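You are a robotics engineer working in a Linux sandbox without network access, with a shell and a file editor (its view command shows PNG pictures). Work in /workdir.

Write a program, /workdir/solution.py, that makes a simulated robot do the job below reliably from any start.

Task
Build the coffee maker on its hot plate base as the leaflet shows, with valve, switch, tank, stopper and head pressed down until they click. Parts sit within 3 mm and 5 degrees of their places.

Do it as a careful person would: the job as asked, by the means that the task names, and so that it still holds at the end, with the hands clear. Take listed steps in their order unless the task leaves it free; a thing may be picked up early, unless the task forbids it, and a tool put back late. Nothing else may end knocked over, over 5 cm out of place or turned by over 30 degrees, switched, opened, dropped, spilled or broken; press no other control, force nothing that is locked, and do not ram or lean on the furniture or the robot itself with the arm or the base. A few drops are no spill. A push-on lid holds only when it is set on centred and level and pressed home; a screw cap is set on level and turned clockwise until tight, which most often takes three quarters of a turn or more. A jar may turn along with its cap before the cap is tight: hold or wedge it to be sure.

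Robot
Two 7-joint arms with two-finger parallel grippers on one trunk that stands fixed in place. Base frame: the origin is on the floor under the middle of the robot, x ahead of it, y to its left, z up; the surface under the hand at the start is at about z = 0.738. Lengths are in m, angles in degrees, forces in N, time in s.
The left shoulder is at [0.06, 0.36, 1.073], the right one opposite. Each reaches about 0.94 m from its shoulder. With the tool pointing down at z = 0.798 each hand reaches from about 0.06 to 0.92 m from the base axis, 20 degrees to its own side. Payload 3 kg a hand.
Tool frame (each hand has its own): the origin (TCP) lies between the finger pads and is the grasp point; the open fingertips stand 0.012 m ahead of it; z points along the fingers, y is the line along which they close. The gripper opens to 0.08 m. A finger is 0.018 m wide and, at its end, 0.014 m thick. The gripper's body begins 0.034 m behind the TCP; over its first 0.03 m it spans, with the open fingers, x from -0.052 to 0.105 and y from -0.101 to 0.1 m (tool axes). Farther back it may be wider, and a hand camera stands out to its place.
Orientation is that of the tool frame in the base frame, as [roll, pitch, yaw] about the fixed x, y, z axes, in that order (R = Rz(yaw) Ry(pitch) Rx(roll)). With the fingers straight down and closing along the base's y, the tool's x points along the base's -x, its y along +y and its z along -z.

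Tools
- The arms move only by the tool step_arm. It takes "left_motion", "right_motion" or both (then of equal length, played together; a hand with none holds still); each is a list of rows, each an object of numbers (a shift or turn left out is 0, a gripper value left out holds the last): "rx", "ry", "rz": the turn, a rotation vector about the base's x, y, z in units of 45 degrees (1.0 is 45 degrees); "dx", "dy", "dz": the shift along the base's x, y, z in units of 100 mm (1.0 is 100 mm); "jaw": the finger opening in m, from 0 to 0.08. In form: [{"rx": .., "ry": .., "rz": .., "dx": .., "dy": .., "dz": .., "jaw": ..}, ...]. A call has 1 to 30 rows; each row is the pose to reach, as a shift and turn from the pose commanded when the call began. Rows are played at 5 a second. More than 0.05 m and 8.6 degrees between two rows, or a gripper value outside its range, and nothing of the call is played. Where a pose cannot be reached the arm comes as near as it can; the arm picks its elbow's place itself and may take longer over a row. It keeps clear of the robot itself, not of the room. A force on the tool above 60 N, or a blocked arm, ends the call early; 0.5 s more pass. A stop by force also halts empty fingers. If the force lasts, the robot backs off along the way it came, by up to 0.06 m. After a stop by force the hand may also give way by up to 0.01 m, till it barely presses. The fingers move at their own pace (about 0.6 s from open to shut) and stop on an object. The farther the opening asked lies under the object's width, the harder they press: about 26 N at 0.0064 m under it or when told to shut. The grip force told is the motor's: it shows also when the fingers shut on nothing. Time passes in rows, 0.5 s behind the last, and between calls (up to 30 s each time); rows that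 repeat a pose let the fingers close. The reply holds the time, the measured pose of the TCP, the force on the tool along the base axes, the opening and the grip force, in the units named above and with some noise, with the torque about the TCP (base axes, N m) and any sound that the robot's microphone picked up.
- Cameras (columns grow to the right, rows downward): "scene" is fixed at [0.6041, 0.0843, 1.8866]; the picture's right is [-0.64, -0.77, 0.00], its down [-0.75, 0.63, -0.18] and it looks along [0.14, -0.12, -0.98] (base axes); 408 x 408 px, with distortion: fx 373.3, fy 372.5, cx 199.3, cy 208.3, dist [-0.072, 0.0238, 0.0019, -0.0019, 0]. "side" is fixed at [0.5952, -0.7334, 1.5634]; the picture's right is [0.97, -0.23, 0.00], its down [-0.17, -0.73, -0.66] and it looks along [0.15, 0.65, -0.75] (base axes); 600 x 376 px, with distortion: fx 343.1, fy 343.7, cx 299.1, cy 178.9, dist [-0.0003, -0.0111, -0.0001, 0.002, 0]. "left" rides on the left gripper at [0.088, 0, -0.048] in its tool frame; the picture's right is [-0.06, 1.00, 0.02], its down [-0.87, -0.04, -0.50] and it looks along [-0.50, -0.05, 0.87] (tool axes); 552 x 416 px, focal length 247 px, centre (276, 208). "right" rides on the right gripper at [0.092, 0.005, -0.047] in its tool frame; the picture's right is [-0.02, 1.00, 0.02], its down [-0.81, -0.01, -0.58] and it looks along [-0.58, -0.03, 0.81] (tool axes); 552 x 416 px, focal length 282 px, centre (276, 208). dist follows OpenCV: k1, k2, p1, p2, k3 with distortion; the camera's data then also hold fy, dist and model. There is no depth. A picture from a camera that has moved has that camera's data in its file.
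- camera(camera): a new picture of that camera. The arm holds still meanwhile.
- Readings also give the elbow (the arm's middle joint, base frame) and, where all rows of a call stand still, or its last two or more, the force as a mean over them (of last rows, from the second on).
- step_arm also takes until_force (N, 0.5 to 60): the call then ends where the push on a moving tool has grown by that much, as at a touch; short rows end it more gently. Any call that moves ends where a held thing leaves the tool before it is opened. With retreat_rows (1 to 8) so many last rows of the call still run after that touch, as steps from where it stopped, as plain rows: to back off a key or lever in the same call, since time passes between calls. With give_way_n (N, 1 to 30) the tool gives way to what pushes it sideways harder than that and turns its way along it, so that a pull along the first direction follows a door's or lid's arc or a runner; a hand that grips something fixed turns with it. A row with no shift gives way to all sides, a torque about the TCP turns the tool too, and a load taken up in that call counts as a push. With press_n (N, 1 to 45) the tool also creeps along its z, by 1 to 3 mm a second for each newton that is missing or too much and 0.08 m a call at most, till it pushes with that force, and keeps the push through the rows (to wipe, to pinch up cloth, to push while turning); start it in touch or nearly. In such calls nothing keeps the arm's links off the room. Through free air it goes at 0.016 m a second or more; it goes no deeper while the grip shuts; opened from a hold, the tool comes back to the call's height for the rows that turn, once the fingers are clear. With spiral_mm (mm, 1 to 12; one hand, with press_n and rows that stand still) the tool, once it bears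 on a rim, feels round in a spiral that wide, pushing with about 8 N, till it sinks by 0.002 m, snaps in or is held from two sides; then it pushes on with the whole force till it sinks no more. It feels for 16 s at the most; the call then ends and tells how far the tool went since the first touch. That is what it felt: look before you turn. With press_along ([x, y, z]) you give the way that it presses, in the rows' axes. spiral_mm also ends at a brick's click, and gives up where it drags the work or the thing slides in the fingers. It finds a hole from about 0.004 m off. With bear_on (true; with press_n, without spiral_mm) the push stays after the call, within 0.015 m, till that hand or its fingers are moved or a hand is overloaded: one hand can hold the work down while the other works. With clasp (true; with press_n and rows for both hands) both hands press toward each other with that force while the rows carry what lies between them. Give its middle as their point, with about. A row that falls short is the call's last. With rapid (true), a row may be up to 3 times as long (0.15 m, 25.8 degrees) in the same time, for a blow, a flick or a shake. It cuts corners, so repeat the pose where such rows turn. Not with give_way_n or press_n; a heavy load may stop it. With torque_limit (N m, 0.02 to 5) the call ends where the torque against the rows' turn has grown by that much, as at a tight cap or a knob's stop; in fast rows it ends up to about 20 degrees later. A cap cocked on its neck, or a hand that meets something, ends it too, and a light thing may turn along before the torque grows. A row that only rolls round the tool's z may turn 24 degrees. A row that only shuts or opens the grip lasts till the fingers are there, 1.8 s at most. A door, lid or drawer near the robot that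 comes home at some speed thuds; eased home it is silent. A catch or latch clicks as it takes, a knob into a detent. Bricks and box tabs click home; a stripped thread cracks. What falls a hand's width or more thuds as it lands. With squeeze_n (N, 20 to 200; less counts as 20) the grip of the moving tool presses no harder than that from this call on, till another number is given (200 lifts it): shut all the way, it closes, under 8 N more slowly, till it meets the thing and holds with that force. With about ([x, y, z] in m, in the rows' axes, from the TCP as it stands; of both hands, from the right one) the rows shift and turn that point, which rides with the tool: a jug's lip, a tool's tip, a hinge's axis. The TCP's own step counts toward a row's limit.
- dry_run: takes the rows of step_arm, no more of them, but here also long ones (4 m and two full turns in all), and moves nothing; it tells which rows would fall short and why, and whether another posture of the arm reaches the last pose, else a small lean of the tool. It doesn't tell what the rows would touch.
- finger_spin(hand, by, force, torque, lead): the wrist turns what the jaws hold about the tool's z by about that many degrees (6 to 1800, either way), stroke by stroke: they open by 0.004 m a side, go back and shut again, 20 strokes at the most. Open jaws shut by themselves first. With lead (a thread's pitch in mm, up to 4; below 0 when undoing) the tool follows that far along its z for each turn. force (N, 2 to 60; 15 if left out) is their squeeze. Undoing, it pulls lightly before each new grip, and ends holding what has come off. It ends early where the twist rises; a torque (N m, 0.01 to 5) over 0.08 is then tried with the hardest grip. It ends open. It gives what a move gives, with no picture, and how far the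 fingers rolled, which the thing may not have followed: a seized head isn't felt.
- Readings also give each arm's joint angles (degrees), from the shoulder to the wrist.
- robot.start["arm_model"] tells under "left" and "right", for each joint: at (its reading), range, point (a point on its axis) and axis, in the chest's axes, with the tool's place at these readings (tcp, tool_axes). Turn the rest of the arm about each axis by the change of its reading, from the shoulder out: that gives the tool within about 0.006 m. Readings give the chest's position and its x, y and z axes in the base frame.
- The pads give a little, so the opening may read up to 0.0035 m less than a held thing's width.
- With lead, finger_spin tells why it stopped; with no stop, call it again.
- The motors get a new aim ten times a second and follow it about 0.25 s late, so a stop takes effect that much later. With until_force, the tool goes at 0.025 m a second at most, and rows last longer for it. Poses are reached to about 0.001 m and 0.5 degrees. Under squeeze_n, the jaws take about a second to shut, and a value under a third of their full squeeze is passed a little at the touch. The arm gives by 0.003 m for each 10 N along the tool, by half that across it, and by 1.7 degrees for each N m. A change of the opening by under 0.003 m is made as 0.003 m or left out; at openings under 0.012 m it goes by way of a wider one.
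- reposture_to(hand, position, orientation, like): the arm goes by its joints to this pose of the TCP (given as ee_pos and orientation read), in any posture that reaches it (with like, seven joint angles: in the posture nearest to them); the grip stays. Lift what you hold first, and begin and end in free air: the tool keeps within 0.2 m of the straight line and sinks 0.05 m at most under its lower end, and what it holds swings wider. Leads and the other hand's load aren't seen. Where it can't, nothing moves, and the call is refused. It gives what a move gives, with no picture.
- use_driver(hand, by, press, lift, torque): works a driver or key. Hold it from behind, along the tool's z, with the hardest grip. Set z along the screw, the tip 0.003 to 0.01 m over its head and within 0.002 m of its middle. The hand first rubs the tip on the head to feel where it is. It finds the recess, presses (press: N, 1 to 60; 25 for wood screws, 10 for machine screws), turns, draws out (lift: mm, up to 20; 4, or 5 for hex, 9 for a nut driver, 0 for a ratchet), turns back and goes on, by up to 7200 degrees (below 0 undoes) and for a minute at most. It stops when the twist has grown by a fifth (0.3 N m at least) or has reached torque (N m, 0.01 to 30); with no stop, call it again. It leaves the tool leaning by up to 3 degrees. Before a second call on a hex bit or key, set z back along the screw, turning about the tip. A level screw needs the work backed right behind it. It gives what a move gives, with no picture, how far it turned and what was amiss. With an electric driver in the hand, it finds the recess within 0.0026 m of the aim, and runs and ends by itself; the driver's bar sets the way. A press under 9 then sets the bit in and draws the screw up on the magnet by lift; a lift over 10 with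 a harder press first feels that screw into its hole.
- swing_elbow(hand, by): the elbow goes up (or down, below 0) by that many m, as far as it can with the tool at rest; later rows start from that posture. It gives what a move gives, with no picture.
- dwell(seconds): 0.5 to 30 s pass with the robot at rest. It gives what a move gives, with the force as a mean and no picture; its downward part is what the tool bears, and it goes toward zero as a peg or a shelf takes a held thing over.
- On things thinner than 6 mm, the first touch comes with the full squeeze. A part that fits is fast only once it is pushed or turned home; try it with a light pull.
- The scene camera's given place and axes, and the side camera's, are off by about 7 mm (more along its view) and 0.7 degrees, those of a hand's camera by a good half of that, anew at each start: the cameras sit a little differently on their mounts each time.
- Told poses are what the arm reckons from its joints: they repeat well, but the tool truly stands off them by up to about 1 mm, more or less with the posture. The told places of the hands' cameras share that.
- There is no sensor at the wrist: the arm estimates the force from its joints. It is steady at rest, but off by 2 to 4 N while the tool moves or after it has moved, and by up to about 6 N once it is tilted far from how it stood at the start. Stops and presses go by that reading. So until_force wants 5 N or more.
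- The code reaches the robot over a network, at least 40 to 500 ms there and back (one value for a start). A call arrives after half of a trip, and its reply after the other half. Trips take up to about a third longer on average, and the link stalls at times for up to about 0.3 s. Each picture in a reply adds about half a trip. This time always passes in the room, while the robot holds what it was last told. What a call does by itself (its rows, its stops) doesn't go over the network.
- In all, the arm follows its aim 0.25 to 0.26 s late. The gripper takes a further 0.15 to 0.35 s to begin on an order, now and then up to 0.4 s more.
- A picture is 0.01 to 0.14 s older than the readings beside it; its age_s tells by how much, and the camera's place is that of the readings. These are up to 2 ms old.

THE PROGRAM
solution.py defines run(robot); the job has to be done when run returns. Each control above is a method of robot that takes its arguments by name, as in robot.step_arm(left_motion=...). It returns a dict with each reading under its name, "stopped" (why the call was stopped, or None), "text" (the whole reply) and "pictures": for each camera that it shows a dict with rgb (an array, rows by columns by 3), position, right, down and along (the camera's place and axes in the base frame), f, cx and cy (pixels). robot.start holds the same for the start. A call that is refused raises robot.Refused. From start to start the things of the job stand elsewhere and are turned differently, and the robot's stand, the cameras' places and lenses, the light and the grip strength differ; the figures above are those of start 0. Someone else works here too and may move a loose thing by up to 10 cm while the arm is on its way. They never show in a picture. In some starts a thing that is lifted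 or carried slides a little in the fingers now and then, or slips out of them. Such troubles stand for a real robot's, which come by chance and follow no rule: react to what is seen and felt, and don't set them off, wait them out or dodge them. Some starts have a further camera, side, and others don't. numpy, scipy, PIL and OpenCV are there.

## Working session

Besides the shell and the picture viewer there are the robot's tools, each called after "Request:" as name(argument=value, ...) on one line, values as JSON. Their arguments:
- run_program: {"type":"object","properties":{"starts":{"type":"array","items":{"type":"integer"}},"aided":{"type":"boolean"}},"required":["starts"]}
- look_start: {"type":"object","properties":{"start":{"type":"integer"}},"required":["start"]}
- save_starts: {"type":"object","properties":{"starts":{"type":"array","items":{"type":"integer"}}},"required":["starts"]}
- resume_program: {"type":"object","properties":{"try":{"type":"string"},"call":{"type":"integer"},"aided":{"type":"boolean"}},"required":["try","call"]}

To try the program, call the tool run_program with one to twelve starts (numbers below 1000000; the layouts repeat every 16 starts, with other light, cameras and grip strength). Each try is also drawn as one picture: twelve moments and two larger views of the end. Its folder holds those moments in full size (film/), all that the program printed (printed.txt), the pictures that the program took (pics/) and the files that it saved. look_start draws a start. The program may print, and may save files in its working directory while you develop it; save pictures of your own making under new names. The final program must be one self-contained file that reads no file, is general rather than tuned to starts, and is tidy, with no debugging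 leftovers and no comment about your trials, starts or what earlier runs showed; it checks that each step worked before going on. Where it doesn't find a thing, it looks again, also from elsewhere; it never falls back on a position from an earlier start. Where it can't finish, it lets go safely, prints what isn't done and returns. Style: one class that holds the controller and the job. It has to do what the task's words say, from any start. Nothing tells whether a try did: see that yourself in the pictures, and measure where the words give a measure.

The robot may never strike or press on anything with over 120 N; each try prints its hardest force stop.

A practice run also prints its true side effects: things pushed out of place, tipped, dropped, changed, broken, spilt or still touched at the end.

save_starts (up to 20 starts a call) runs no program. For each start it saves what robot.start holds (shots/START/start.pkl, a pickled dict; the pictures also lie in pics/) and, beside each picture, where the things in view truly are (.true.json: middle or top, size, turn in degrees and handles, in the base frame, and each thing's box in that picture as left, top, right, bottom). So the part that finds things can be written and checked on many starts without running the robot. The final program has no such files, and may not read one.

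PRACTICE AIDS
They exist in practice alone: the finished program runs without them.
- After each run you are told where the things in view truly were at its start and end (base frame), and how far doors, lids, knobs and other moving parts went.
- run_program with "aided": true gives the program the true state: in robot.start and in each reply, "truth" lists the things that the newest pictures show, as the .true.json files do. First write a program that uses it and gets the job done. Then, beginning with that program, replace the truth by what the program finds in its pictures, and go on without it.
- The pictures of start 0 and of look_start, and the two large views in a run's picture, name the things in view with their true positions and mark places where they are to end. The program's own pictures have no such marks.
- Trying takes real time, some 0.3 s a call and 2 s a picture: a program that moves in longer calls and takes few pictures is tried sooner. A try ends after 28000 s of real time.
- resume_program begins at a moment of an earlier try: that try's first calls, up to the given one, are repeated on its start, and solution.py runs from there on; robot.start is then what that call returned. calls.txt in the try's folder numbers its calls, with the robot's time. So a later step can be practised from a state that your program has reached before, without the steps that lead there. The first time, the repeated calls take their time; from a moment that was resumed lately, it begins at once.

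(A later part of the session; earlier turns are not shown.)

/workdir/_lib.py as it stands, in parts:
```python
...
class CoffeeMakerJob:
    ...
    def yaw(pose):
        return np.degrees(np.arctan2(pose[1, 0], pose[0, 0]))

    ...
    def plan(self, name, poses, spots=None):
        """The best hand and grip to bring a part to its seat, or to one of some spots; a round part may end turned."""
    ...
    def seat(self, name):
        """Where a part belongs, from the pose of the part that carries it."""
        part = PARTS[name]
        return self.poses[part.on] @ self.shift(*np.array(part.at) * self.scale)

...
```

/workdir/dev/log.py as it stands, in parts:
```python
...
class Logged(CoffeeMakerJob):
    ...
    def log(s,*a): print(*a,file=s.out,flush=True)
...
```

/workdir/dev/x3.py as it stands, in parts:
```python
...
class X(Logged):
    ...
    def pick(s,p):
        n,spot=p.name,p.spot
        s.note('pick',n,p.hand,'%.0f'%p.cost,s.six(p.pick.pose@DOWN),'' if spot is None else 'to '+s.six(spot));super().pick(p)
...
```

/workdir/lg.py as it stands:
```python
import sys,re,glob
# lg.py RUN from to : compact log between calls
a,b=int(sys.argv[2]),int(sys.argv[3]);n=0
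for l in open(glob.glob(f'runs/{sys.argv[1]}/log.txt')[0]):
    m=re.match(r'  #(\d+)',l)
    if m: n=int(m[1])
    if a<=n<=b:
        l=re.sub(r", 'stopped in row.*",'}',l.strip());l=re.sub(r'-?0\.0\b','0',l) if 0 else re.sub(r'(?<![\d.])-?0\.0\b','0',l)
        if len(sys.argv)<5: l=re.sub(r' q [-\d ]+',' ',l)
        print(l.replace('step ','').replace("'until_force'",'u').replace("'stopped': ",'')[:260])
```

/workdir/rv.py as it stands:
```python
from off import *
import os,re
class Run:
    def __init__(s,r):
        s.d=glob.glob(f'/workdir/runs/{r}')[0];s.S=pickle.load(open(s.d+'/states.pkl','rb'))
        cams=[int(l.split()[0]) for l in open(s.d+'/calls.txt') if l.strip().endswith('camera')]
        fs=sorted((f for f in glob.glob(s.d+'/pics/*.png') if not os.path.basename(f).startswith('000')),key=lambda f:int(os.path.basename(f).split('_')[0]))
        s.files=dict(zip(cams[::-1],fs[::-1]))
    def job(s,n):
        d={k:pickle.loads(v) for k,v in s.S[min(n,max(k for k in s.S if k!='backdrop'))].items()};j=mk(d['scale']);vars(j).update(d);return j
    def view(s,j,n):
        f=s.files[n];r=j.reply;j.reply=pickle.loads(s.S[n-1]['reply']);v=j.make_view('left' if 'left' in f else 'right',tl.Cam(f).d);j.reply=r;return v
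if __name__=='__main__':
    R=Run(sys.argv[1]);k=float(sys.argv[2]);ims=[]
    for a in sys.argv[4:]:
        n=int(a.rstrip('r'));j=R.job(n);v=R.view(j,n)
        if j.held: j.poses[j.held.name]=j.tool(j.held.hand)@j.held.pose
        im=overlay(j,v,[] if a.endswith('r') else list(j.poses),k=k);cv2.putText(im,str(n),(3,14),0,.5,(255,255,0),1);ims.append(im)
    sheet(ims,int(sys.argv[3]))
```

```bash
cd /workdir && cat src/d_motion.py | sed -n 1,470p
```

```text
    # ------------------------------------------------------------------ the robot

    def call(self, control, **arguments):
        reply = getattr(self.robot, control)(**arguments)
        if 'left_ee_pos' in reply:
            self.reply = reply
        self.clicked |= any(sound in str(reply.get('heard')) for sound in ('snap', 'click'))
        return reply

    def tool(self, hand):
        pose = self.shift(*np.asarray(self.reply[hand + '_ee_pos']) * 1000)
        pose[:3, :3] = Rotation.from_euler('xyz', self.reply[hand + '_orientation'], degrees=True).as_matrix()
        return pose

    def width(self, hand):
        return self.reply[hand + '_width'] * 1000

    def load(self, hand):
        return self.held if self.held and self.held.hand == hand else None

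    def force(self, hand):
        return np.asarray(self.reply.get(hand + '_mean force', self.reply[hand + '_wrist_force']), float)

    def look(self, hand):
        return self.make_view(hand, self.call('camera', camera=hand)['pictures'][hand])

    def play(self, hand, poses, jaw=None, **options):
        """Plays tool poses as rows and keeps track of the commanded pose; tells whether they all ran."""
        for first in range(0, len(poses), 30):
            start, rows, batch = self.aims[hand], [], poses[first:first + 30]
            for pose in batch:
                numbers = np.r_[(pose - start)[:3, 3] / 100, self.rotation(pose @ inv(start)) / 45]
                rows.append(dict(zip(('dx', 'dy', 'dz', 'rx', 'ry', 'rz'), numbers.round(6).tolist())))
                if jaw is not None:
                    rows[-1]['jaw'] = float(np.clip(jaw, 0, 80)) / 1000
            stopped = self.call('step_arm', **{hand + '_motion': rows}, **options)['stopped']
            self.aims[hand] = self.tool(hand) if stopped or 'measured one' in self.reply['text'] else batch[-1]
            if stopped and "row's line" in stopped:
                line = np.linspace([start] + batch[:-1], batch, 50).reshape(-1, 4, 4)
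                self.aims[hand] = line[np.linalg.norm((line - self.tool(hand))[:, :3, 3], axis=1).argmin()]
            if stopped:
                return False
        return True

    def twist(self, hand, tool):
        """The hand's turn about the vertical, counted so that it never passes the wrist's stop."""
        heading = np.degrees(np.arctan2(*(tool[:3, 3] - self.shoulders[hand])[1::-1]))
        middle = heading - 45 * SIDES[hand]
        turn = np.degrees(np.arctan2(-tool[1, 0] - tool[0, 1], tool[1, 1] - tool[0, 0]))
        return middle + (turn - middle + 180) % 360 - 180

    def between(self, hand, start, goal, step, eased=True):
        """Poses on the straight way to a goal, at most `step` mm and 7.5 degrees apart."""
        twist = self.twist(hand, goal) - self.twist(hand, start)
        lean = self.rotation(goal @ inv(self.turn(z=twist) @ start))
        way = (goal - start)[:3, 3]
        count = int(np.ceil(max(np.linalg.norm(way) / step, np.hypot(twist, np.linalg.norm(lean)) / 7.2, 0.1)))
        paces = np.convolve(np.ones(count), np.ones(min(count + 1, 3) if eased else 1))
        poses = []
        for share in np.cumsum(paces) / paces.sum():
            poses.append(self.turn(*share * lean) @ self.turn(z=share * twist) @ start)
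            poses[-1][:3, 3] = start[:3, 3] + share * way
        return poses

    def move(self, hand, *goals, step=40, hold=1, **options):
        stops = [self.aims[hand], *goals]
        poses = [pose for a, b in zip(stops, goals) for pose in self.between(hand, a, b, step)]
        return self.play(hand, poses + poses[-1:] * hold, **options)

    def lower(self, hand, goal, steps=3):
        """Comes down onto a pose in short steps, each of which takes out what the arm is off by."""
        drop = self.aims[hand][2, 3] - goal[2, 3]
        shift, turn = np.zeros(3), np.zeros(3)
        for height in np.linspace(min(drop, 2.5 * steps), 0, steps + 1)[1:]:
            aim = self.turn(*turn) @ goal
            aim[:3, 3] = goal[:3, 3] + shift + height * UP
            if not self.move(hand, aim, step=5, until_force=8):
                return False
            shift += 0.7 * ((goal - self.tool(hand))[:3, 3] + height * UP)
            turn += 0.5 * self.rotation(goal @ inv(self.tool(hand)))
        return True

    def rise(self, hand, height, **options):
        return self.move(hand, self.shift(z=height) @ self.aims[hand], **{'step': 12, **options})

    def set_jaw(self, hand, opening, **options):
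        return self.play(hand, [self.aims[hand]] * 3, jaw=opening, **options)

    def press(self, hand, limit=50, travel=30):
        """Pushes straight down, harder step by step, till a click or the limit; then eases off."""
        start, idle = self.aims[hand], self.force(hand)
        inward = self.unit((self.shoulders[hand] - start[:3, 3]) * (1, 1, 0))
        push = np.zeros(3)
        while not self.clicked and push[2] < limit - 3 and start[2, 3] - self.tool(hand)[2, 3] < travel:
            depth = 0.33 * min(15, limit - push[2] + 2)
            way = depth * (0.15 * inward - UP) + push * (0.12, 0.12, 0)
            if not self.move(hand, self.shift(*way) @ self.aims[hand], step=2, hold=2):
                break
            push = self.force(hand) - idle
        self.move(hand, self.shift(z=self.tool(hand)[2, 3] - start[2, 3]) @ start, step=6)

    def rest_pose(self, hand):
        return self.shift(470, 420 * SIDES[hand], self.table + 370) @ DOWN

    def park(self, hand):
        """Takes the hand to its own side and puts the arm in its resting posture."""
        rest = self.rest_pose(hand)
        if np.linalg.norm((self.tool(hand) - rest)[:3, 3]) > 10:
            self.travel(hand, rest)
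            self.call('reposture_to', hand=hand, position=(rest[:3, 3] / 1000).tolist(),
                      orientation=[180, 0, 180], like=REST_JOINTS)
            self.aims[hand] = self.tool(hand)

    def travel(self, hand, goal, jaw=None):
        route = self.route(hand, self.aims[hand], goal, max(self.width(hand), jaw or 0))
        if route is None:
            raise RuntimeError('no free way for the hand')
        if not self.move(hand, *route, step=30 if self.held else 42, jaw=jaw):
            raise RuntimeError(self.reply['stopped'])

    # ------------------------------------------------------------------ planning

    def posture(self, hand, tools):
        """Wrist and elbow for tool poses, with the elbow up, and the strain; above 1 is out of reach."""
        tools = np.reshape(tools, (-1, 4, 4))
        back, ahead, shoulder = tools[:, :3, 0], tools[:, :3, 2], self.shoulders[hand]

        def across(vectors, axes):
            return self.unit(vectors - axes * (vectors * axes).sum(-1, keepdims=True))

        def angle(a, b):
            return np.degrees(np.arccos(np.clip((a * b).sum(1), -1, 1)))

        flange = tools[:, :3, 3] - HAND_LENGTH * ahead
        offset = across((flange - shoulder) * (1, 1, 0), ahead)
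        for _ in range(12):
            wrist = flange - WRIST_OFFSET * offset
            span = np.linalg.norm(wrist - shoulder, axis=1, keepdims=True)
            line = (wrist - shoulder) / span
            dip = np.arccos(np.clip((FOREARM ** 2 + span ** 2 - UPPER_ARM ** 2) / (2 * FOREARM * span), -1, 1))
            elbow_line, axis = (line * np.cos(a) - across(UP, line) * np.sin(a)
                                for a in (dip, dip + np.radians(FOREARM_BEND)))
            offset = self.unit(offset + 0.8 * across(axis, ahead))
        roll = angle(across(-ahead, axis), across(UP, axis))
        spin = np.degrees(np.arctan2((np.cross(offset, back) * ahead).sum(1), -(offset * back).sum(1)))
        spin = np.abs((spin * SIDES[hand] + 225) % 360 - 180)
        strain = np.max([(span[:, 0] - 640) / 68, (400 - span[:, 0]) / 100, (45 - angle(axis, ahead)) / 31,
                         (roll - 30) / 65, (spin - 100) / 54, 0 * roll], axis=0)
        return Record(wrist=wrist, elbow=wrist - FOREARM * elbow_line, strain=strain)

    def obstacles(self, poses, without=None, grain=9.0):
        cloud = np.vstack([self.apply(pose, self.models[name].cloud)
                           for name, pose in poses.items() if name != without] + [self.backdrop])
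        cells = np.floor(cloud / grain).astype(np.int64) @ (1 << 40, 1 << 20, 1)
        return cloud[np.unique(cells, return_index=True)[1]].astype(np.float32)

    @staticmethod
    def gap(points, boxes):
        """The least distance from points to boxes (low, high), up to 40 mm; below 0 inside."""
        for axis in range(3):
            along = points[:, axis]
            points = points[(along > boxes[:, axis].min() - 40) & (along < boxes[:, axis + 3].max() + 40)]
        x, y, z = (np.maximum(boxes[:, [axis]] - points[:, axis], points[:, axis] - boxes[:, [axis + 3]])
                   for axis in range(3))
        inside = np.maximum(np.maximum(x, y), z).min(initial=0)
        return inside or np.sqrt(sum(np.maximum(way, 0) ** 2 for way in (x, y, z)).min(initial=1600))

    def hand_gap(self, points, opening, margin=3):
        """How near the fingers and, less a margin, the palm come to points in the tool's frame."""
        beside = np.c_[points[:, 0], np.abs(points[:, 1]) - opening / 2, points[:, 2]]
        return min(self.gap(beside, self.models['finger'].boxes[:, 1:]),
                   self.gap(points, self.models['palm'].boxes[:, 1:]) - margin)

    def clearance(self, hand, tool, opening, cloud, load=None):
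        """How near the hand, its load and the forearm come to the cloud, and the palm to the table."""
        arm = self.posture(hand, tool)
        local = self.apply(inv(tool), cloud)
        gaps = [self.hand_gap(local, opening), self.palm_height(tool), arm.wrist[0, 2] - self.table - 85]
        high = cloud[cloud[:, 2] > arm.wrist[0, 2] - 125]
        for point in np.linspace(arm.wrist[0], arm.elbow[0], 9)[:5]:
            gaps.append(np.linalg.norm(high - point, axis=1).min(initial=200) - 80)
        if load:
            model = self.models[load.name]
            gaps.append(self.gap(self.apply(inv(load.pose), local), np.r_[model.low, model.high][None]))
            gaps.append(self.apply(tool @ load.pose, model.cloud[::5])[:, 2].min() - self.table)
        return min(gaps)

    def route(self, hand, start, goal, opening):
        """Stops on a free way between two poses: straight if it can be, else higher or round about."""
        cloud, load, machine = self.obstacles(self.poses), self.load(hand), self.poses.get('base', np.eye(4))[:3, 3]
        ends = [(end[:3, 3], self.clearance(hand, end, opening, cloud, load) - 3) for end in (start, goal)]
        limit, tried = max(1.05, self.posture(hand, [start, goal]).strain.max() + 0.03), {}

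        def free(a, b, margin):
            leg = a.tobytes(), b.tobytes(), margin
            if leg not in tried:
                poses = self.between(hand, a, b, 20, False)
                tried[leg] = self.posture(hand, poses).strain.max() < limit and all(
                    self.clearance(hand, pose, opening, cloud, load)
                    > min(margin, *(gap + 0.15 * np.linalg.norm((pose[:3, 3] - at)[:2]) for at, gap in ends))
                    for pose in poses[2::3] + poses[1::3] + poses[::3])
            return tried[leg]

        def exits(end, lift):
            inward, away = self.unit(np.array([self.shoulders[hand] - end[:3, 3], end[:3, 3] - machine]) * (1, 1, 0))
            steps = [pull * inward for pull in (0, 50, 120, -60)] + [push * away for push in (60, 130)]
            return [self.shift(*step + UP * max(0, lift - end[2, 3])) @ end for step in steps]

        def effort(way):
            return np.linalg.norm(np.diff([start, *way, goal], axis=0)[:, :3, 3] * (2, 2, 1), axis=1).sum()

        ways = [way for lift in min(start[2, 3], goal[2, 3]) + np.arange(0, 440, 40)
                for way in product(exits(start, lift), exits(goal, lift))]
        ways.sort(key=effort)
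        for margin in (25, 12, 4):
            if free(start, goal, margin):
                return [goal]
            for a, b in ways:
                if free(start, a, margin) and free(goal, b, margin) and free(a, b, margin):
                    return [a, b, goal]
        return None

    def tip_height(self, tool, opening):
        """How high over the table the lowest corner of the fingertips is."""
        return tool[2, 3] + TIP * tool[2, 2] - np.abs(tool[2, :2]) @ (9, opening / 2 + 14) - self.table

    def palm_height(self, tool):
        palm = self.models['palm'].boxes
        lowest = np.minimum(palm[:, 1:4] * tool[2, :3], palm[:, 4:] * tool[2, :3]).sum(1).min()
        return tool[2, 3] + lowest - self.table - 2

    @staticmethod
    def lowest_tips(level):
        """How low the fingertips may go for a part that rests at a level over the table."""
        return level + 2.3 if level > 10 else 0.8

    def grips(self, name, source):
        """All ways to hold a part, cheapest first; those that differ only by a round part's turn go together."""
        part, found, lying = PARTS[name], [], self.tilt(source) > LYING
        level = self.apply(source, self.models[name].cloud)[:, 2].min() - self.table
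        for number, (x, y, floor, turn, width, most, cost) in enumerate(part.grips):
            width, most = width * self.scale, 135 if lying else most
            opening = min(80, max(13, width + 10))
            slant = 1.3 if lying and width < 6 else 0.7 * (name == 'jug' and 'head' in self.built)
            flips = (0, 180) if lying or x or y or not part.round else (0,)
            for lean, flip in product(range(-most, most + 1, 5), flips):
                pose = self.turn(z=turn + flip) @ self.turn(y=lean) @ DOWN
                depth = TIP * np.cos(np.radians(lean)) + 9 * abs(np.sin(np.radians(lean)))
                overlap = self.models[name].high[2] - floor * self.scale
                pose[:3, 3] = np.array([x, y, floor]) * self.scale + UP * depth
                pose[:2, 3] -= pose[:2, 2] * np.clip(TIP - overlap, 0, 3)
                if (source @ pose)[2, 2] > LEVEL and not (part.round and y):
                    continue
                lift = max(0, self.lowest_tips(level) - self.tip_height(source @ pose, opening))
                pose[:3, 3] += lift * source[2, :3]
                if lift < 12 and self.hand_gap(self.apply(inv(pose), self.models[name].cloud), opening, 1) > -1.5:
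                    found.append([Record(pose=self.turn(z=a) @ pose, width=width, opening=opening, kind=(number, flip),
                                         cost=cost + (lean / 20) ** 2, slant=slant)
                                  for a in range(0, 360, 15 if part.round else 360)])
        return sorted(found, key=lambda alike: alike[0].cost)

    def over(self, pose, grip, height):
        """The tool's pose at a height over a grip; under an overhang the hand has to come in at a slant."""
        tool = pose @ grip.pose
        return self.shift(*-0.7 * height * grip.slant * tool[:2, 2], height) @ tool

    def rate(self, hand, grip, pose, lift, cloud):
        """The cost of holding a part at a pose by a grip and of lifting it from there."""
        tool = pose @ grip.pose
        if tool[2, 2] > LEVEL or self.tip_height(tool, grip.opening) < 0.5 or self.palm_height(tool) < 1:
            return np.inf
        tools = [self.over(pose, grip, z) for z in np.linspace(0, lift, 2 + int(lift / 60))]
        strain = self.posture(hand, tools).strain.max()
        if strain > 1 + 0.08 * grip.slant:
            return np.inf
        gap = np.inf
        for tool in tools:
            gap = min(gap, self.clearance(hand, tool, grip.opening, cloud))
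            if gap < 1:
                return np.inf
        return 4 * strain ** 3 + 12 / gap + abs(self.twist(hand, tools[0])) / 180

    def plan(self, name, poses, spots=None):
        """The best hand and grip to bring a part to its seat, or to one of some spots; a round part may end turned."""
        source, cloud = poses[name], self.obstacles(poses, without=name, grain=3.0)
        targets, lift = ([self.seat(name)], PARTS[name].entry + 30) if spots is None else (spots, 60)
        best = Record(cost=np.inf)
        for alike, hand in product(self.grips(name, source), SIDES):
            if alike[0].cost + 0.6 > best.cost or (alike[0].cost >= ROUGH and spots is None):
                break
            picks = [self.rate(hand, grip, source, 60, cloud) for grip in alike]
            cost = alike[0].cost + min(picks) + 10 * self.failed_grips.count((name, hand, alike[0].kind))
            for target in targets:
                if cost + 0.6 >= best.cost:
                    break
                places = [self.rate(hand, grip, target, lift, cloud) for grip in alike]
                if cost + min(places) < best.cost:
                    best = Record(cost=cost + min(places), name=name, hand=hand, pick=alike[np.argmin(picks)],
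                                  place=alike[np.argmin(places)], spot=None if spots is None else target)
                cost += 0.1
        return best if best.cost < np.inf else None

    def vantage(self, hand, point, distance, views):
        """A free pose nearby from which the hand's camera sees a point, and from another side than in the views."""
        eye, cloud = inv(np.median(self.brackets[hand], axis=0)), self.obstacles(self.poses)
        twist, tools, costs = self.twist(hand, self.aims[hand]), [], []
        for turn, lean, spot, far in product(range(-150, 181, 30), (-30, -15, 0, 15), PICTURE_SPOTS, (1, 1.3, 1.7)):
            tool = self.turn(y=lean) @ self.turn(z=twist + turn) @ DOWN
            tool[:3, 3] = point - self.apply(tool @ eye, np.r_[spot, 1] * distance * far)
            effort = np.linalg.norm((tool - self.aims[hand])[:3, 3]) / 3 + abs(self.twist(hand, tool) - twist)
            tools.append(tool)
            costs.append(effort + abs(lean) + 150 * far + 40 * np.linalg.norm(spot))
        sights = self.unit((tools @ eye)[:, :3, 3] - point)
        novelty = np.full(len(tools), 0.6)
        for view in views:
            novelty = np.minimum(novelty, np.linalg.norm(sights - self.unit(self.eye(view)[:3, 3] - point), axis=1))
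        hidden, load = self.cast(list(self.poses.items()), point, sights)[0] > UNKNOWN, self.load(hand)
        for index in np.argsort(costs - 500 * novelty + 250 * hidden):
            tool = tools[index]
            if self.posture(hand, tool).strain[0] < 0.85 and self.clearance(hand, tool, 80, cloud, load) > 30:
                return tool
        raise RuntimeError('no free place to look from')

    def side_look(self, view):
        """A free pose near that of a view, from which the camera sees the machine past the part in the hand."""
        hand, cloud, options = view.camera, self.obstacles(self.poses), [(0, view.tool)]
        back = self.unit(view.tool[:3, 0] * (1, 1, 0))
        for x, y, z in product((0, 70, 140), (-190, -140, -90, 90, 140, 190), (0, 50)):
            step = self.shift(*x * back + y * view.tool[:3, 1] + z * UP)
            tool = step @ view.tool
            in_reach = self.posture(hand, tool).strain[0] < 0.9
            if in_reach and self.clearance(hand, tool, view.opening, cloud, self.held) > 20:
                imagined = Record(**{**vars(view), 'told': step @ view.told,
                                     'hands': [(name, step @ pose) for name, pose in view.hands]})
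                options.append((sum(len(self.expected_edges(imagined, name, self.poses, 6).points) ** 0.7
                                    for name in ('base', 'tube', 'head') if name in self.built), tool))
        return max(options, key=lambda option: option[0])[1]

    def free_spots(self, name, stances, count):
        """Places on the table with room all round the part in one of the stances, the handiest first."""
        model, source = self.models[name], self.poses[name]
        others = KDTree(self.obstacles(self.poses, without=name)[:, :2])
        (x0, x1), (y0, y1) = BENCH
        options = []
        for x, y, stance in product(range(x0, x1, 30), range(y0, y1, 30), stances):
            pose = self.shift(x - stance[0, 3], y - stance[1, 3]) @ stance
            outline = self.apply(pose, model.cloud[::7])[:, :2]
            if (outline @ self.room[:, :2].T + self.room[:, 2]).max() < 0:
                room = others.query(outline)[0].min() - 3
                if room > 15:
                    effort = abs(x - 640) + 0.5 * abs(y) + 0.2 * np.linalg.norm((pose - source)[:2, 3])
                    options.append((effort - 2 * min(room, 70), pose))
        spots = np.zeros((0, 4, 4))
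        for _, pose in sorted(options, key=lambda option: option[0]):
            if (np.linalg.norm((pose - spots)[:, :2] * (100, 100, 100, 1), axis=(1, 2)) > 50).all():
                spots = np.r_[spots, [pose]]
        return spots[:count]

    def upright(self, pose):
        return self.shift(*pose[:2, 3], self.table) @ self.turn(z=self.yaw(pose))

    def stances(self, name, tilt, turns):
        """A fallen part's pose, raised or lowered to a tilt, with its top toward each of some directions."""
        pose = self.poses[name]
        ahead = self.turn(z=-np.degrees(np.arctan2(pose[1, 2], pose[0, 2]))) @ pose
        return [self.grounded(name, self.turn(z=turn) @ self.turn(y=tilt - self.tilt(pose)) @ ahead) for turn in turns]

    def own_move(self, name, poses):
        """A move of a part to a place on the table where it is better to take.

        A fallen part is raised so far that it stands up by itself when it is let go.
        """
        source = poses[name]
        if not self.plan(name, poses, [source]):
            return None
        goals, stances = None, [self.upright(self.seat(name)), self.upright(source)]
        if self.tilt(source) > LYING:
            stances = self.stances(name, 90 if name == 'tube' else self.tilt(source), (70, -70, 130, -130))
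            if name != 'tube':
                goals = self.free_spots(name, self.stances(name, 8, range(0, 360, 40)), 300)
                plan = self.plan(name, poses, goals)
                if plan:
                    return plan
        for spot in self.free_spots(name, stances, 32):
            plan = self.plan(name, poses, [spot])
            if plan and self.plan(name, {**poses, name: spot}, goals):
                return plan
        return None

    def pushes(self, name, source, heading, cloud):
        """The ways to set the shut fingers down behind a part that is to slide toward a heading, cheapest first."""
        body, found = self.apply(source, self.models[name].cloud), []
        frame = self.shift(*body.mean(0)[:2]) @ self.turn(z=heading)
        local = self.apply(inv(frame), body)
        for turn, side, (roll, lean) in product((0, 90, 180, 270), (0, -7, 7), PUSH_LEANS):
            thick, wide = BLADE[::-1] if turn % 180 else BLADE
            behind = self.apply(frame, (local[np.abs(local[:, 1] - side) < wide + 3, 0].min() - thick - 4, side, 0))
            tool = self.shift(*behind) @ self.turn(roll, lean) @ self.turn(z=heading + turn) @ DOWN @ self.shift(z=-TIP)
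            tool[2, 3] += self.lowest_tips(body[:, 2].min() - self.table) + 0.7 - self.tip_height(tool, 0)
            push = Record(pose=inv(source) @ tool, opening=0, slant=0, kind=heading)
            cost = np.hypot(lean, roll) / 10 + abs(side)
            found += [Record(cost=cost + self.rate(hand, push, source, 60, cloud), name=name, hand=hand, pick=push)
                      for hand in SIDES if (name, hand, heading) not in self.failed_grips]
        return sorted((plan for plan in found if plan.cost < np.inf), key=lambda plan: plan.cost)

    def shove(self, name, poses):
        """A push that slides a part out of a tight corner, to where it can be taken."""
        source, cloud = poses[name], self.obstacles(poses, without=name, grain=3.0)
        body, ways = self.apply(source, self.models[name].cloud[::3]), {}
        others = KDTree(cloud[cloud[:, 2] > body[:, 2].min() + 2])
        least = min(3, others.query(body)[0].min() - 0.5)
        for heading in round(self.yaw(poses['base'])) + np.arange(0, 360, 15):
            for length in range(5, 150, 5):
                step = self.shift(*length * self.turn(z=heading)[:3, 0])
                room = min(60, others.query(self.apply(step, body), distance_upper_bound=60)[0].min())
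                if room < least or (self.room @ np.r_[self.apply(step, body.mean(0))[:2], 1]).max() > 0:
                    break
                if length % 25 == 0:
                    ways.setdefault(heading, []).append((length - 2 * room, length, step @ source))
        for heading in sorted(ways, key=lambda heading: min(ways[heading])[0]):
            plans = self.pushes(name, source, heading, cloud)[:8]
            for _, _, spot in sorted(ways[heading]):
                plan = next((plan for plan in plans if all(self.rate(plan.hand, plan.pick, pose, 60, cloud) < np.inf
                                                           for pose in np.linspace(spot, source, 8))), None)
                if plan and self.plan(name, {**poses, name: spot}, [spot]):
                    return Record(**vars(plan), spot=spot)
        return None

    def clear_way(self, name, move):
        """A move on the table of a neighbour that keeps the hand from taking a part, or from a move of it."""
        source = self.poses[name]
        loose = [other for other in PARTS if other not in self.built + [name]
                 and (other + ' stand' not in SHAPES or self.tilt(self.poses[other]) > LYING)]
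        near = sorted(loose, key=lambda other: np.linalg.norm((self.poses[other] - source)[:2, 3]))[:5]
        near = [other for other in near if self.plan(other, self.poses, [self.poses[other]])]
        for group in [[other] for other in near] + [near[:count + 1] for count in range(1, len(near))]:
            rest = {other: pose for other, pose in self.poses.items() if other not in group}
            wish = self.plan(name, rest) or move(name, rest)
            for other in group if wish else ():
                pose = self.poses[other]
                stances = [pose] if self.tilt(pose) > LYING else [self.upright(self.seat(other)), self.upright(pose)]
                clear = [spot for spot in [pose, *self.free_spots(other, stances, 40)] if np.isfinite(
                    self.rate(wish.hand, wish.pick, source, 60, self.obstacles({other: spot}, grain=3.0)))]
                plan = clear and clear[0] is not pose and self.plan(other, self.poses, clear)
                if plan:
                    return plan
        return None

    def detour(self, name):
        """A move on the table, of the part itself or of a neighbour, after which the part is better to take."""
        for move in (self.own_move, self.shove):
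            plan = move(name, self.poses) or self.clear_way(name, move)
            if plan:
                return plan
        self.lost[name] = self.poses[name]
        raise RuntimeError('there is no way to take it')

    def grounded(self, name, pose):
        """The pose, raised or lowered till the part rests on the table."""
        return self.shift(z=self.table - self.apply(pose, self.models[name].cloud)[:, 2].min()) @ pose

    def seat(self, name):
        """Where a part belongs, from the pose of the part that carries it."""
        part = PARTS[name]
        return self.poses[part.on] @ self.shift(*np.array(part.at) * self.scale)
```

```bash
cd /workdir && export OMP_NUM_THREADS=1 && grep -l "nudge jug" runs/*/log.txt | while read f; do echo $f $(grep -E "^>.* (nudge jug|review head)" $f | awk '{print $2,$3,$4}' | tr '\n' ';'); done; cat > t32.py <<'E'
from rv import *
import re,time
for d in sorted(sum([glob.glob(f'runs/{p}*') for p in sys.argv[1:]],[])):
    L=open(d+'/log.txt').read().split('\n');R=None
    for l in L:
        if l.startswith('>') and ' review jug ' in l:
            n=int(l.split()[1]);R=R or Run(d[5:]);j=R.job(n-1)
            if 'head' not in j.built: continue
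            p=j.plan('jug',j.poses,[j.seat('jug')])
            print(d[5:],n,len(j.built),j.poses['base'][:2,3].round(),round(j.yaw(j.poses['base'])),p and (p.hand,p.pick.kind,round(p.cost,1)))
E
timeout 500 python3 t32.py 036 038 042 044; cat dev/x3.py
```

```text
runs/018_start101/log.txt 216 nudge jug;297 review head;
runs/018_start113/log.txt 192 nudge jug;313 review head;
runs/018_start115/log.txt 236 nudge jug;337 review head;
runs/019_start114/log.txt 195 nudge jug;295 review head;
runs/020_start116/log.txt 188 nudge jug;288 review head;
runs/020_start117/log.txt 196 nudge jug;276 review head;
runs/020_start130/log.txt 185 nudge jug;285 review head;291 nudge jug;
runs/028_start126/log.txt 200 nudge jug;283 review head;
runs/036_start146/log.txt 222 nudge jug;342 review head;
runs/036_start154/log.txt 183 nudge jug;264 review head;
runs/044_start210/log.txt 186 nudge jug;265 review head;
036_start144 275 8 [697. -18.] -118 ('right', (1, 180), np.float64(62.5))
036_start144 390 12 [697. -19.] -118 ('right', (1, 180), np.float64(62.0))
036_start145 288 8 [701. 148.] -69 ('right', (1, 180), np.float64(63.9))
036_start145 423 12 [701. 148.] -69 ('right', (1, 180), np.float64(63.8))
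036_start146 348 8 [697.  12.] -54 None
036_start146 524 12 [698.  12.] -54 None
036_start147 313 8 [691. -69.] -103 ('right', (1, 180), np.float64(58.8))
036_start147 440 12 [690. -69.] -101 ('right', (1, 180), np.float64(58.7))
036_start148 327 8 [727.  38.] -78 ('right', (1, 180), np.float64(57.5))
036_start148 442 12 [728.  37.] -77 ('right', (1, 180), np.float64(57.6))
036_start150 269 8 [682.   6.] -95 ('right', (1, 180), np.float64(58.3))
036_start150 384 12 [682.   6.] -96 ('right', (1, 180), np.float64(58.3))
036_start152 275 8 [699.  87.] -89 ('right', (1, 180), np.float64(57.6))
036_start152 441 12 [698.  88.] -89 ('right', (1, 180), np.float64(58.1))
036_start154 270 8 [651.  53.] -90 ('right', (1, 180), np.float64(58.2))
036_start154 404 12 [651.  53.] -90 ('right', (1, 180), np.float64(58.6))
038_start154 251 8 [651.  54.] -89 ('right', (1, 180), np.float64(58.2))
038_start154 441 12 [649.  55.] -90 ('right', (1, 180), np.float64(58.7))
038_start201 301 8 [653. 120.] -75 ('right', (1, 180), np.float64(57.6))
038_start201 475 12 [653. 120.] -75 ('right', (1, 180), np.float64(57.7))
038_start202 269 8 [652.  54.] -89 ('right', (1, 180), np.float64(58.1))
038_start202 421 12 [652.  54.] -89 ('right', (1, 180), np.float64(58.0))
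042_start209 254 8 [701. 150.] -69 ('right', (1, 180), np.float64(63.6))
042_start209 390 12 [700. 150.] -69 ('right', (1, 180), np.float64(63.1))
044_start210 271 8 [698.  10.] -54 None
044_start210 386 12 [698.  10.] -54 None
import sys
_print=print
class X(Logged):
    def note(s,*a): s.log('>',s.n,*a)
    def fit(s,g,views,slack,*a,**k):
        f=super().fit(g,views,slack,*a,**k);who=sys._getframe(1).f_code.co_name;n=next(iter(g))
        if who!='search' and (who!='check_loose' or f.count>25 and f.score<.5):
            fr=a[0] if a else k.get('frame',g[n]);s.log('   ',who,n,'%.2f'%f.score,f.count,s.six(inv(fr)@f.pose@inv(g[n])@fr))
        return f
    def search(s,n,*a,**k):
        f=super().search(n,*a,**k);s.log('    search',n,'%.2f'%f.score,f.count,s.six(f.pose) if f.count else '');return f
    def survey(s):
        if s.resumed: return
        super().survey()
        if s.truth: s.note('survey scale %.3f/%.3f table %.1f/%.0f'%(s.scale,s.truth[LONG['base']]['size'][0]/.211,s.table,s.truth[LONG['base']]['foot_top_z'][0]*1000))
    def where(s,tag):
        if s.held: s.log('   ',tag,s.six(inv(s.seat(s.held.name))@s.carried()),'true',s.rel(s.held.name))
    def rel(s,n):
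        if LONG[n] not in s.truth: return ''
        b=s.true_pose('base');t=s.truth[LONG[n]];k=s.poses;s.poses={'base':b}
        for m in PARTS: s.poses[m]=s.seat(m)
        p=s.poses[n];s.poses=k
        return f1(np.r_[s.apply(inv(p),np.array(t['centre'])*1000)-s.models[n].centre,t['tilt'],0 if PARTS[n].round else (t['yaw']-s.yaw(b)+180)%360-180])
    def pick(s,p):
        n,spot=p.name,p.spot
        s.note('pick',n,p.hand,'%.0f'%p.cost,s.six(p.pick.pose@DOWN),'' if spot is None else 'to '+s.six(spot));super().pick(p)
    def push_aside(s,p):
        s.note('shove',p.name,p.hand,s.six(p.spot));return super().push_aside(p)
    def find_again(s,n):
        try: super().find_again(n)
        finally:
            if LONG[n] in s.truth: t=s.truth[LONG[n]];s.note('true',n,f1(np.array(t['centre'])*1000),t['tilt'],'seen',f1(s.apply(s.poses[n],s.models[n].centre)) if n in s.poses else '',round(s.tilt(s.poses[n])) if n in s.poses else '')
    def nudge(s,n):
        s.note('nudge',n);super().nudge(n)
    def descend(s,t):
        s.where('over');h=super().descend(t);s.where('down');return h
    def review(s,h,n):
        super().review(h,n);s.note('review',n,s.six(inv(s.seat(n))@s.poses[n]),'true',s.rel(n),s.clicked)
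    def advance(s,n):
        try: return super().advance(n)
        except Exception as e: s.note('TROUBLE',n,str(e)[:200]);raise
    def persist(s,step,n):
        if LAST in s.built and n not in s.built: return False
        if step.__name__=='install' and n in s.built: s.built.remove(n);return True
        return super().persist(step,n)
    def centre(s,n,*a):
        try: return super().centre(n,*a)
        except Exception as e: s.note('TROUBLE',n,str(e)[:200]);raise
def run(robot):
    s=X(robot)
    try: s.run()
    except Exception: traceback.print_exc(file=s.out);print('CRASH')
    if s.truth:
        s.call('camera',camera='scene');s.note('END',*[n+s.rel(n) for n in s.built[1:]],'cpu %.0f'%(time.process_time()-s.t0))
    s.dump();s.out.flush()
```

```bash
cd /workdir && export OMP_NUM_THREADS=1 && python3 lg.py 044_start210 262 272; python3 lg.py 044_start210 372 390; ls runs/044_start210/pics | grep -E "^(26|27|38)" | grep png | tr '\n' ' '; cat rv.py | head -60
```

```text
#262 l 6 [-20.2 -20.1 116.7]  -> [662.6 9.4 1097.9] F [1.1 -0.7 0.1] w80.0 g0 
#263 cam left
#264 l 8 [-1.4 107.4 -2.2]  -> [661.8 116.5 1096.2] F [1.6 -0.9 0.3] w80.0 g0 
#265 cam left
sight_machine base 0.95 158 [0.6 -0.1 0 0 0 -0.5]
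sight_tube tube 1.00 119 [0 0 0 0 0.2 0]
sight_machine tank 0.98 127 [0 0.1 0 0 0 0]
<genexpr> head 0.98 601 [0.8 1.5 0.6 1.0 0 -0.3]
<genexpr> head 0.98 610 [0.1 0.4 0.2 0 -0.1 0.2]
> 265 review head [0.1 0.3 0.1 -0.1 -0.1 0.2] true [-0.3 -0.1 0.2 0 0] True
#266 l 12 [-191.6 303.4 6.6]  -> [469.8 420.6 1102.0] F [2.5 -0.8 1.5] w80.0 g0 
#267 repo l 1 [0 0 0]  -> [470.1 420.4 1102.9] F [1.8 -1.3 1.4] w80.0 g0 
#268 r 15 [285.4 376.0 -73.4]  -> [754.6 -44.4 1028.8] F [-1.1 0.7 -0.3] w79.6 g0 
#269 cam right
#270 r 12 [-12.9 80.6 -34.1]  -> [742.2 36.7 995.3] F [-1.7 0.1 -0.2] w79.6 g0 
#271 cam right
sight_machine base 1.00 31 [0.3 -0.2 0 0 0 0]
sight_machine base 0.98 562 [0.4 0 0 0 0 0.1]
sight_tube tube 0.99 134 [0 0 0 0.1 0 0]
<genexpr> jug 0.81 211 [0.1 -0.3 -0.3 0.8 -0.2 0]
<genexpr> jug 0.81 211 [0 -0.2 -0.3 0.8 -0.2 -0.2]
> 271 review jug [0.1 -0.3 -0.3 0.8 -0.2 -0.2] true [0.1 -0.3 0.3 0 0] False
> 271 pick cone right 4 [-11.1 40.0 56.9 1.3 -9.9 15.0]
#272 r 22 [91.0 -330.9 -145.6]  -> [833.3 -293.9 849.1] F [-1.3 -0.3 -0.2] w12.8 g0 
#372 l 3 [-0.1 0.1 -2.2] {u: 8} -> [698.1 11.3 976.6] F [1.1 -2.0 1.9] w12.4 g27 
over [0.3 -0.1 8.7 0 -0.1 0] true [0.3 0.6 8.8 0 0]
#373 l 12 [0 0 -16.7] {u: 6} -> [697.8 11.3 967.6] F [2.4 -1.3 2.4] w12.4 g28 {'TOUCH'}
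down [0.1 -0.3 -0.3 0.1 0 0.4] true [0.3 0.6 0.8 0 0]
#374 l 3 [0 0 1.2]  -> [697.6 11.0 968.5] F [2.5 -0.8 1.3] w12.4 g27 
#375 l 3 [0 0 0]  -> [697.6 11.0 968.5] F [2.5 -0.7 1.5] w22.4 g0 
#376 l 8 [0 0 50.0]  -> [697.6 11.6 1018.9] F [2.3 -3.6 -0.6] w22.4 g0 
#377 l 6 [-2.1 32.4 97.7]  -> [695.5 44.3 1116.6] F [0.5 -1.5 1.2] w80.0 g0 
#378 cam left
#379 l 8 [-58.7 -85.0 2.2]  -> [637.3 -41.5 1118.8] F [2.6 0 0.5] w80.0 g0 
#380 cam left
sight_machine base 0.96 140 [0.2 -0.5 0 0 0 0.3]
sight_tube tube 0.00 0 [0 0 0 0 0 0]
sight_machine head 0.91 169 [-0.2 -0.1 0 0 0 0.1]
<genexpr> cover 0.99 331 [0.3 -0.2 0.1 0.2 -0.1 -0.1]
<genexpr> cover 0.99 335 [0.3 0.1 -0.1 0.2 0 -0.1]
> 380 review cover [0.4 0.1 -0.2 0.3 -0.1 -0.1] true [0.3 0.6 0.8 0 0] False
#381 l 15 [-167.0 461.0 -16.0]  -> [470.1 420.3 1103.2] F [1.9 -3.7 -0.8] w80.0 g0 
#382 repo l 1 [0 0 0]  -> [470.3 419.6 1102.4] F [0.7 -1.2 0.3] w80.0 g0 
#383 r 11 [148.8 261.7 -89.7]  -> [618.8 -157.6 1013.6] F [-1.2 -0.8 -0.3] w80.0 g0 
#384 cam right
#385 r 6 [-39.6 110.7 -34.9]  -> [578.6 -47.7 977.9] F [-0.7 -1.0 1.2] w80.0 g0 
#386 cam right
sight_machine base 0.89 267 [0.5 0 0 0 0 0.1]
sight_tube tube 0.00 0 [0 0 0 0 0 0]
<genexpr> jug 0.97 279 [-0.9 -1.3 0.1 -0.1 0 0.3]
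<genexpr> jug 0.95 276 [-0.4 -0.5 0 0.2 -0.2 -0.2]
> 386 review jug [-0.9 -1.6 0.1 -0.1 0 0.1] true [0.1 -0.3 0.3 0 0] False
#387 r 13 [-109.0 -372.3 124.7]  -> [469.7 -420.3 1103.2] F [-0.6 0.4 0.3] w80.0 g0 
#388 repo r 1 [0 0 0]  -> [469.7 -419.6 1102.3] F [-0.6 0.2 0.2] w80.0 g0 
#389 cam scene
> 389 END switch[0.4 0.8 1.1 0 0] valve[0.2 -0.2 0.2 0 0] tube[0 -0.2 0.2 0 0] tank[-0.2 0 0.1 0 0] jug[0.1 -0.3 0.3 0 0] stopper[0.5 -0.4 0 0 0] head[-0.3 -0.1 0.2 0 0] cone[0.3 1.0 0.7 0 0] mesh[0.3 1.0 0.7 0 1.0] arm[1.3 -0.2 -0.3 1.0 0] cover[0.3 0.6 0.8 0
269_right.png 271_right.png 275_left.png 278_left.png 380_right.png 382_right.png from off import *
import os,re
class Run:
    def __init__(s,r):
        s.d=glob.glob(f'/workdir/runs/{r}')[0];s.S=pickle.load(open(s.d+'/states.pkl','rb'))
        cams=[int(l.split()[0]) for l in open(s.d+'/calls.txt') if l.strip().endswith('camera')]
        fs=sorted((f for f in glob.glob(s.d+'/pics/*.png') if not os.path.basename(f).startswith('000')),key=lambda f:int(os.path.basename(f).split('_')[0]))
        s.files=dict(zip(cams[::-1],fs[::-1]))
    def job(s,n):
        d={k:pickle.loads(v) for k,v in s.S[min(n,max(k for k in s.S if k!='backdrop'))].items()};j=mk(d['scale']);vars(j).update(d);return j
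    def view(s,j,n):
        f=s.files[n];r=j.reply;j.reply=pickle.loads(s.S[n-1]['reply']);v=j.make_view('left' if 'left' in f else 'right',tl.Cam(f).d);j.reply=r;return v
if __name__=='__main__':
    R=Run(sys.argv[1]);k=float(sys.argv[2]);ims=[]
    for a in sys.argv[4:]:
        n=int(a.rstrip('r'));j=R.job(n);v=R.view(j,n)
        if j.held: j.poses[j.held.name]=j.tool(j.held.hand)@j.held.pose
        im=overlay(j,v,[] if a.endswith('r') else list(j.poses),k=k);cv2.putText(im,str(n),(3,14),0,.5,(255,255,0),1);ims.append(im)
    sheet(ims,int(sys.argv[3]))
```

```bash
cd /workdir && export OMP_NUM_THREADS=1 && python3 rv.py 044_start210 1 2 269 271 384 386
```

```text
(no output)
```

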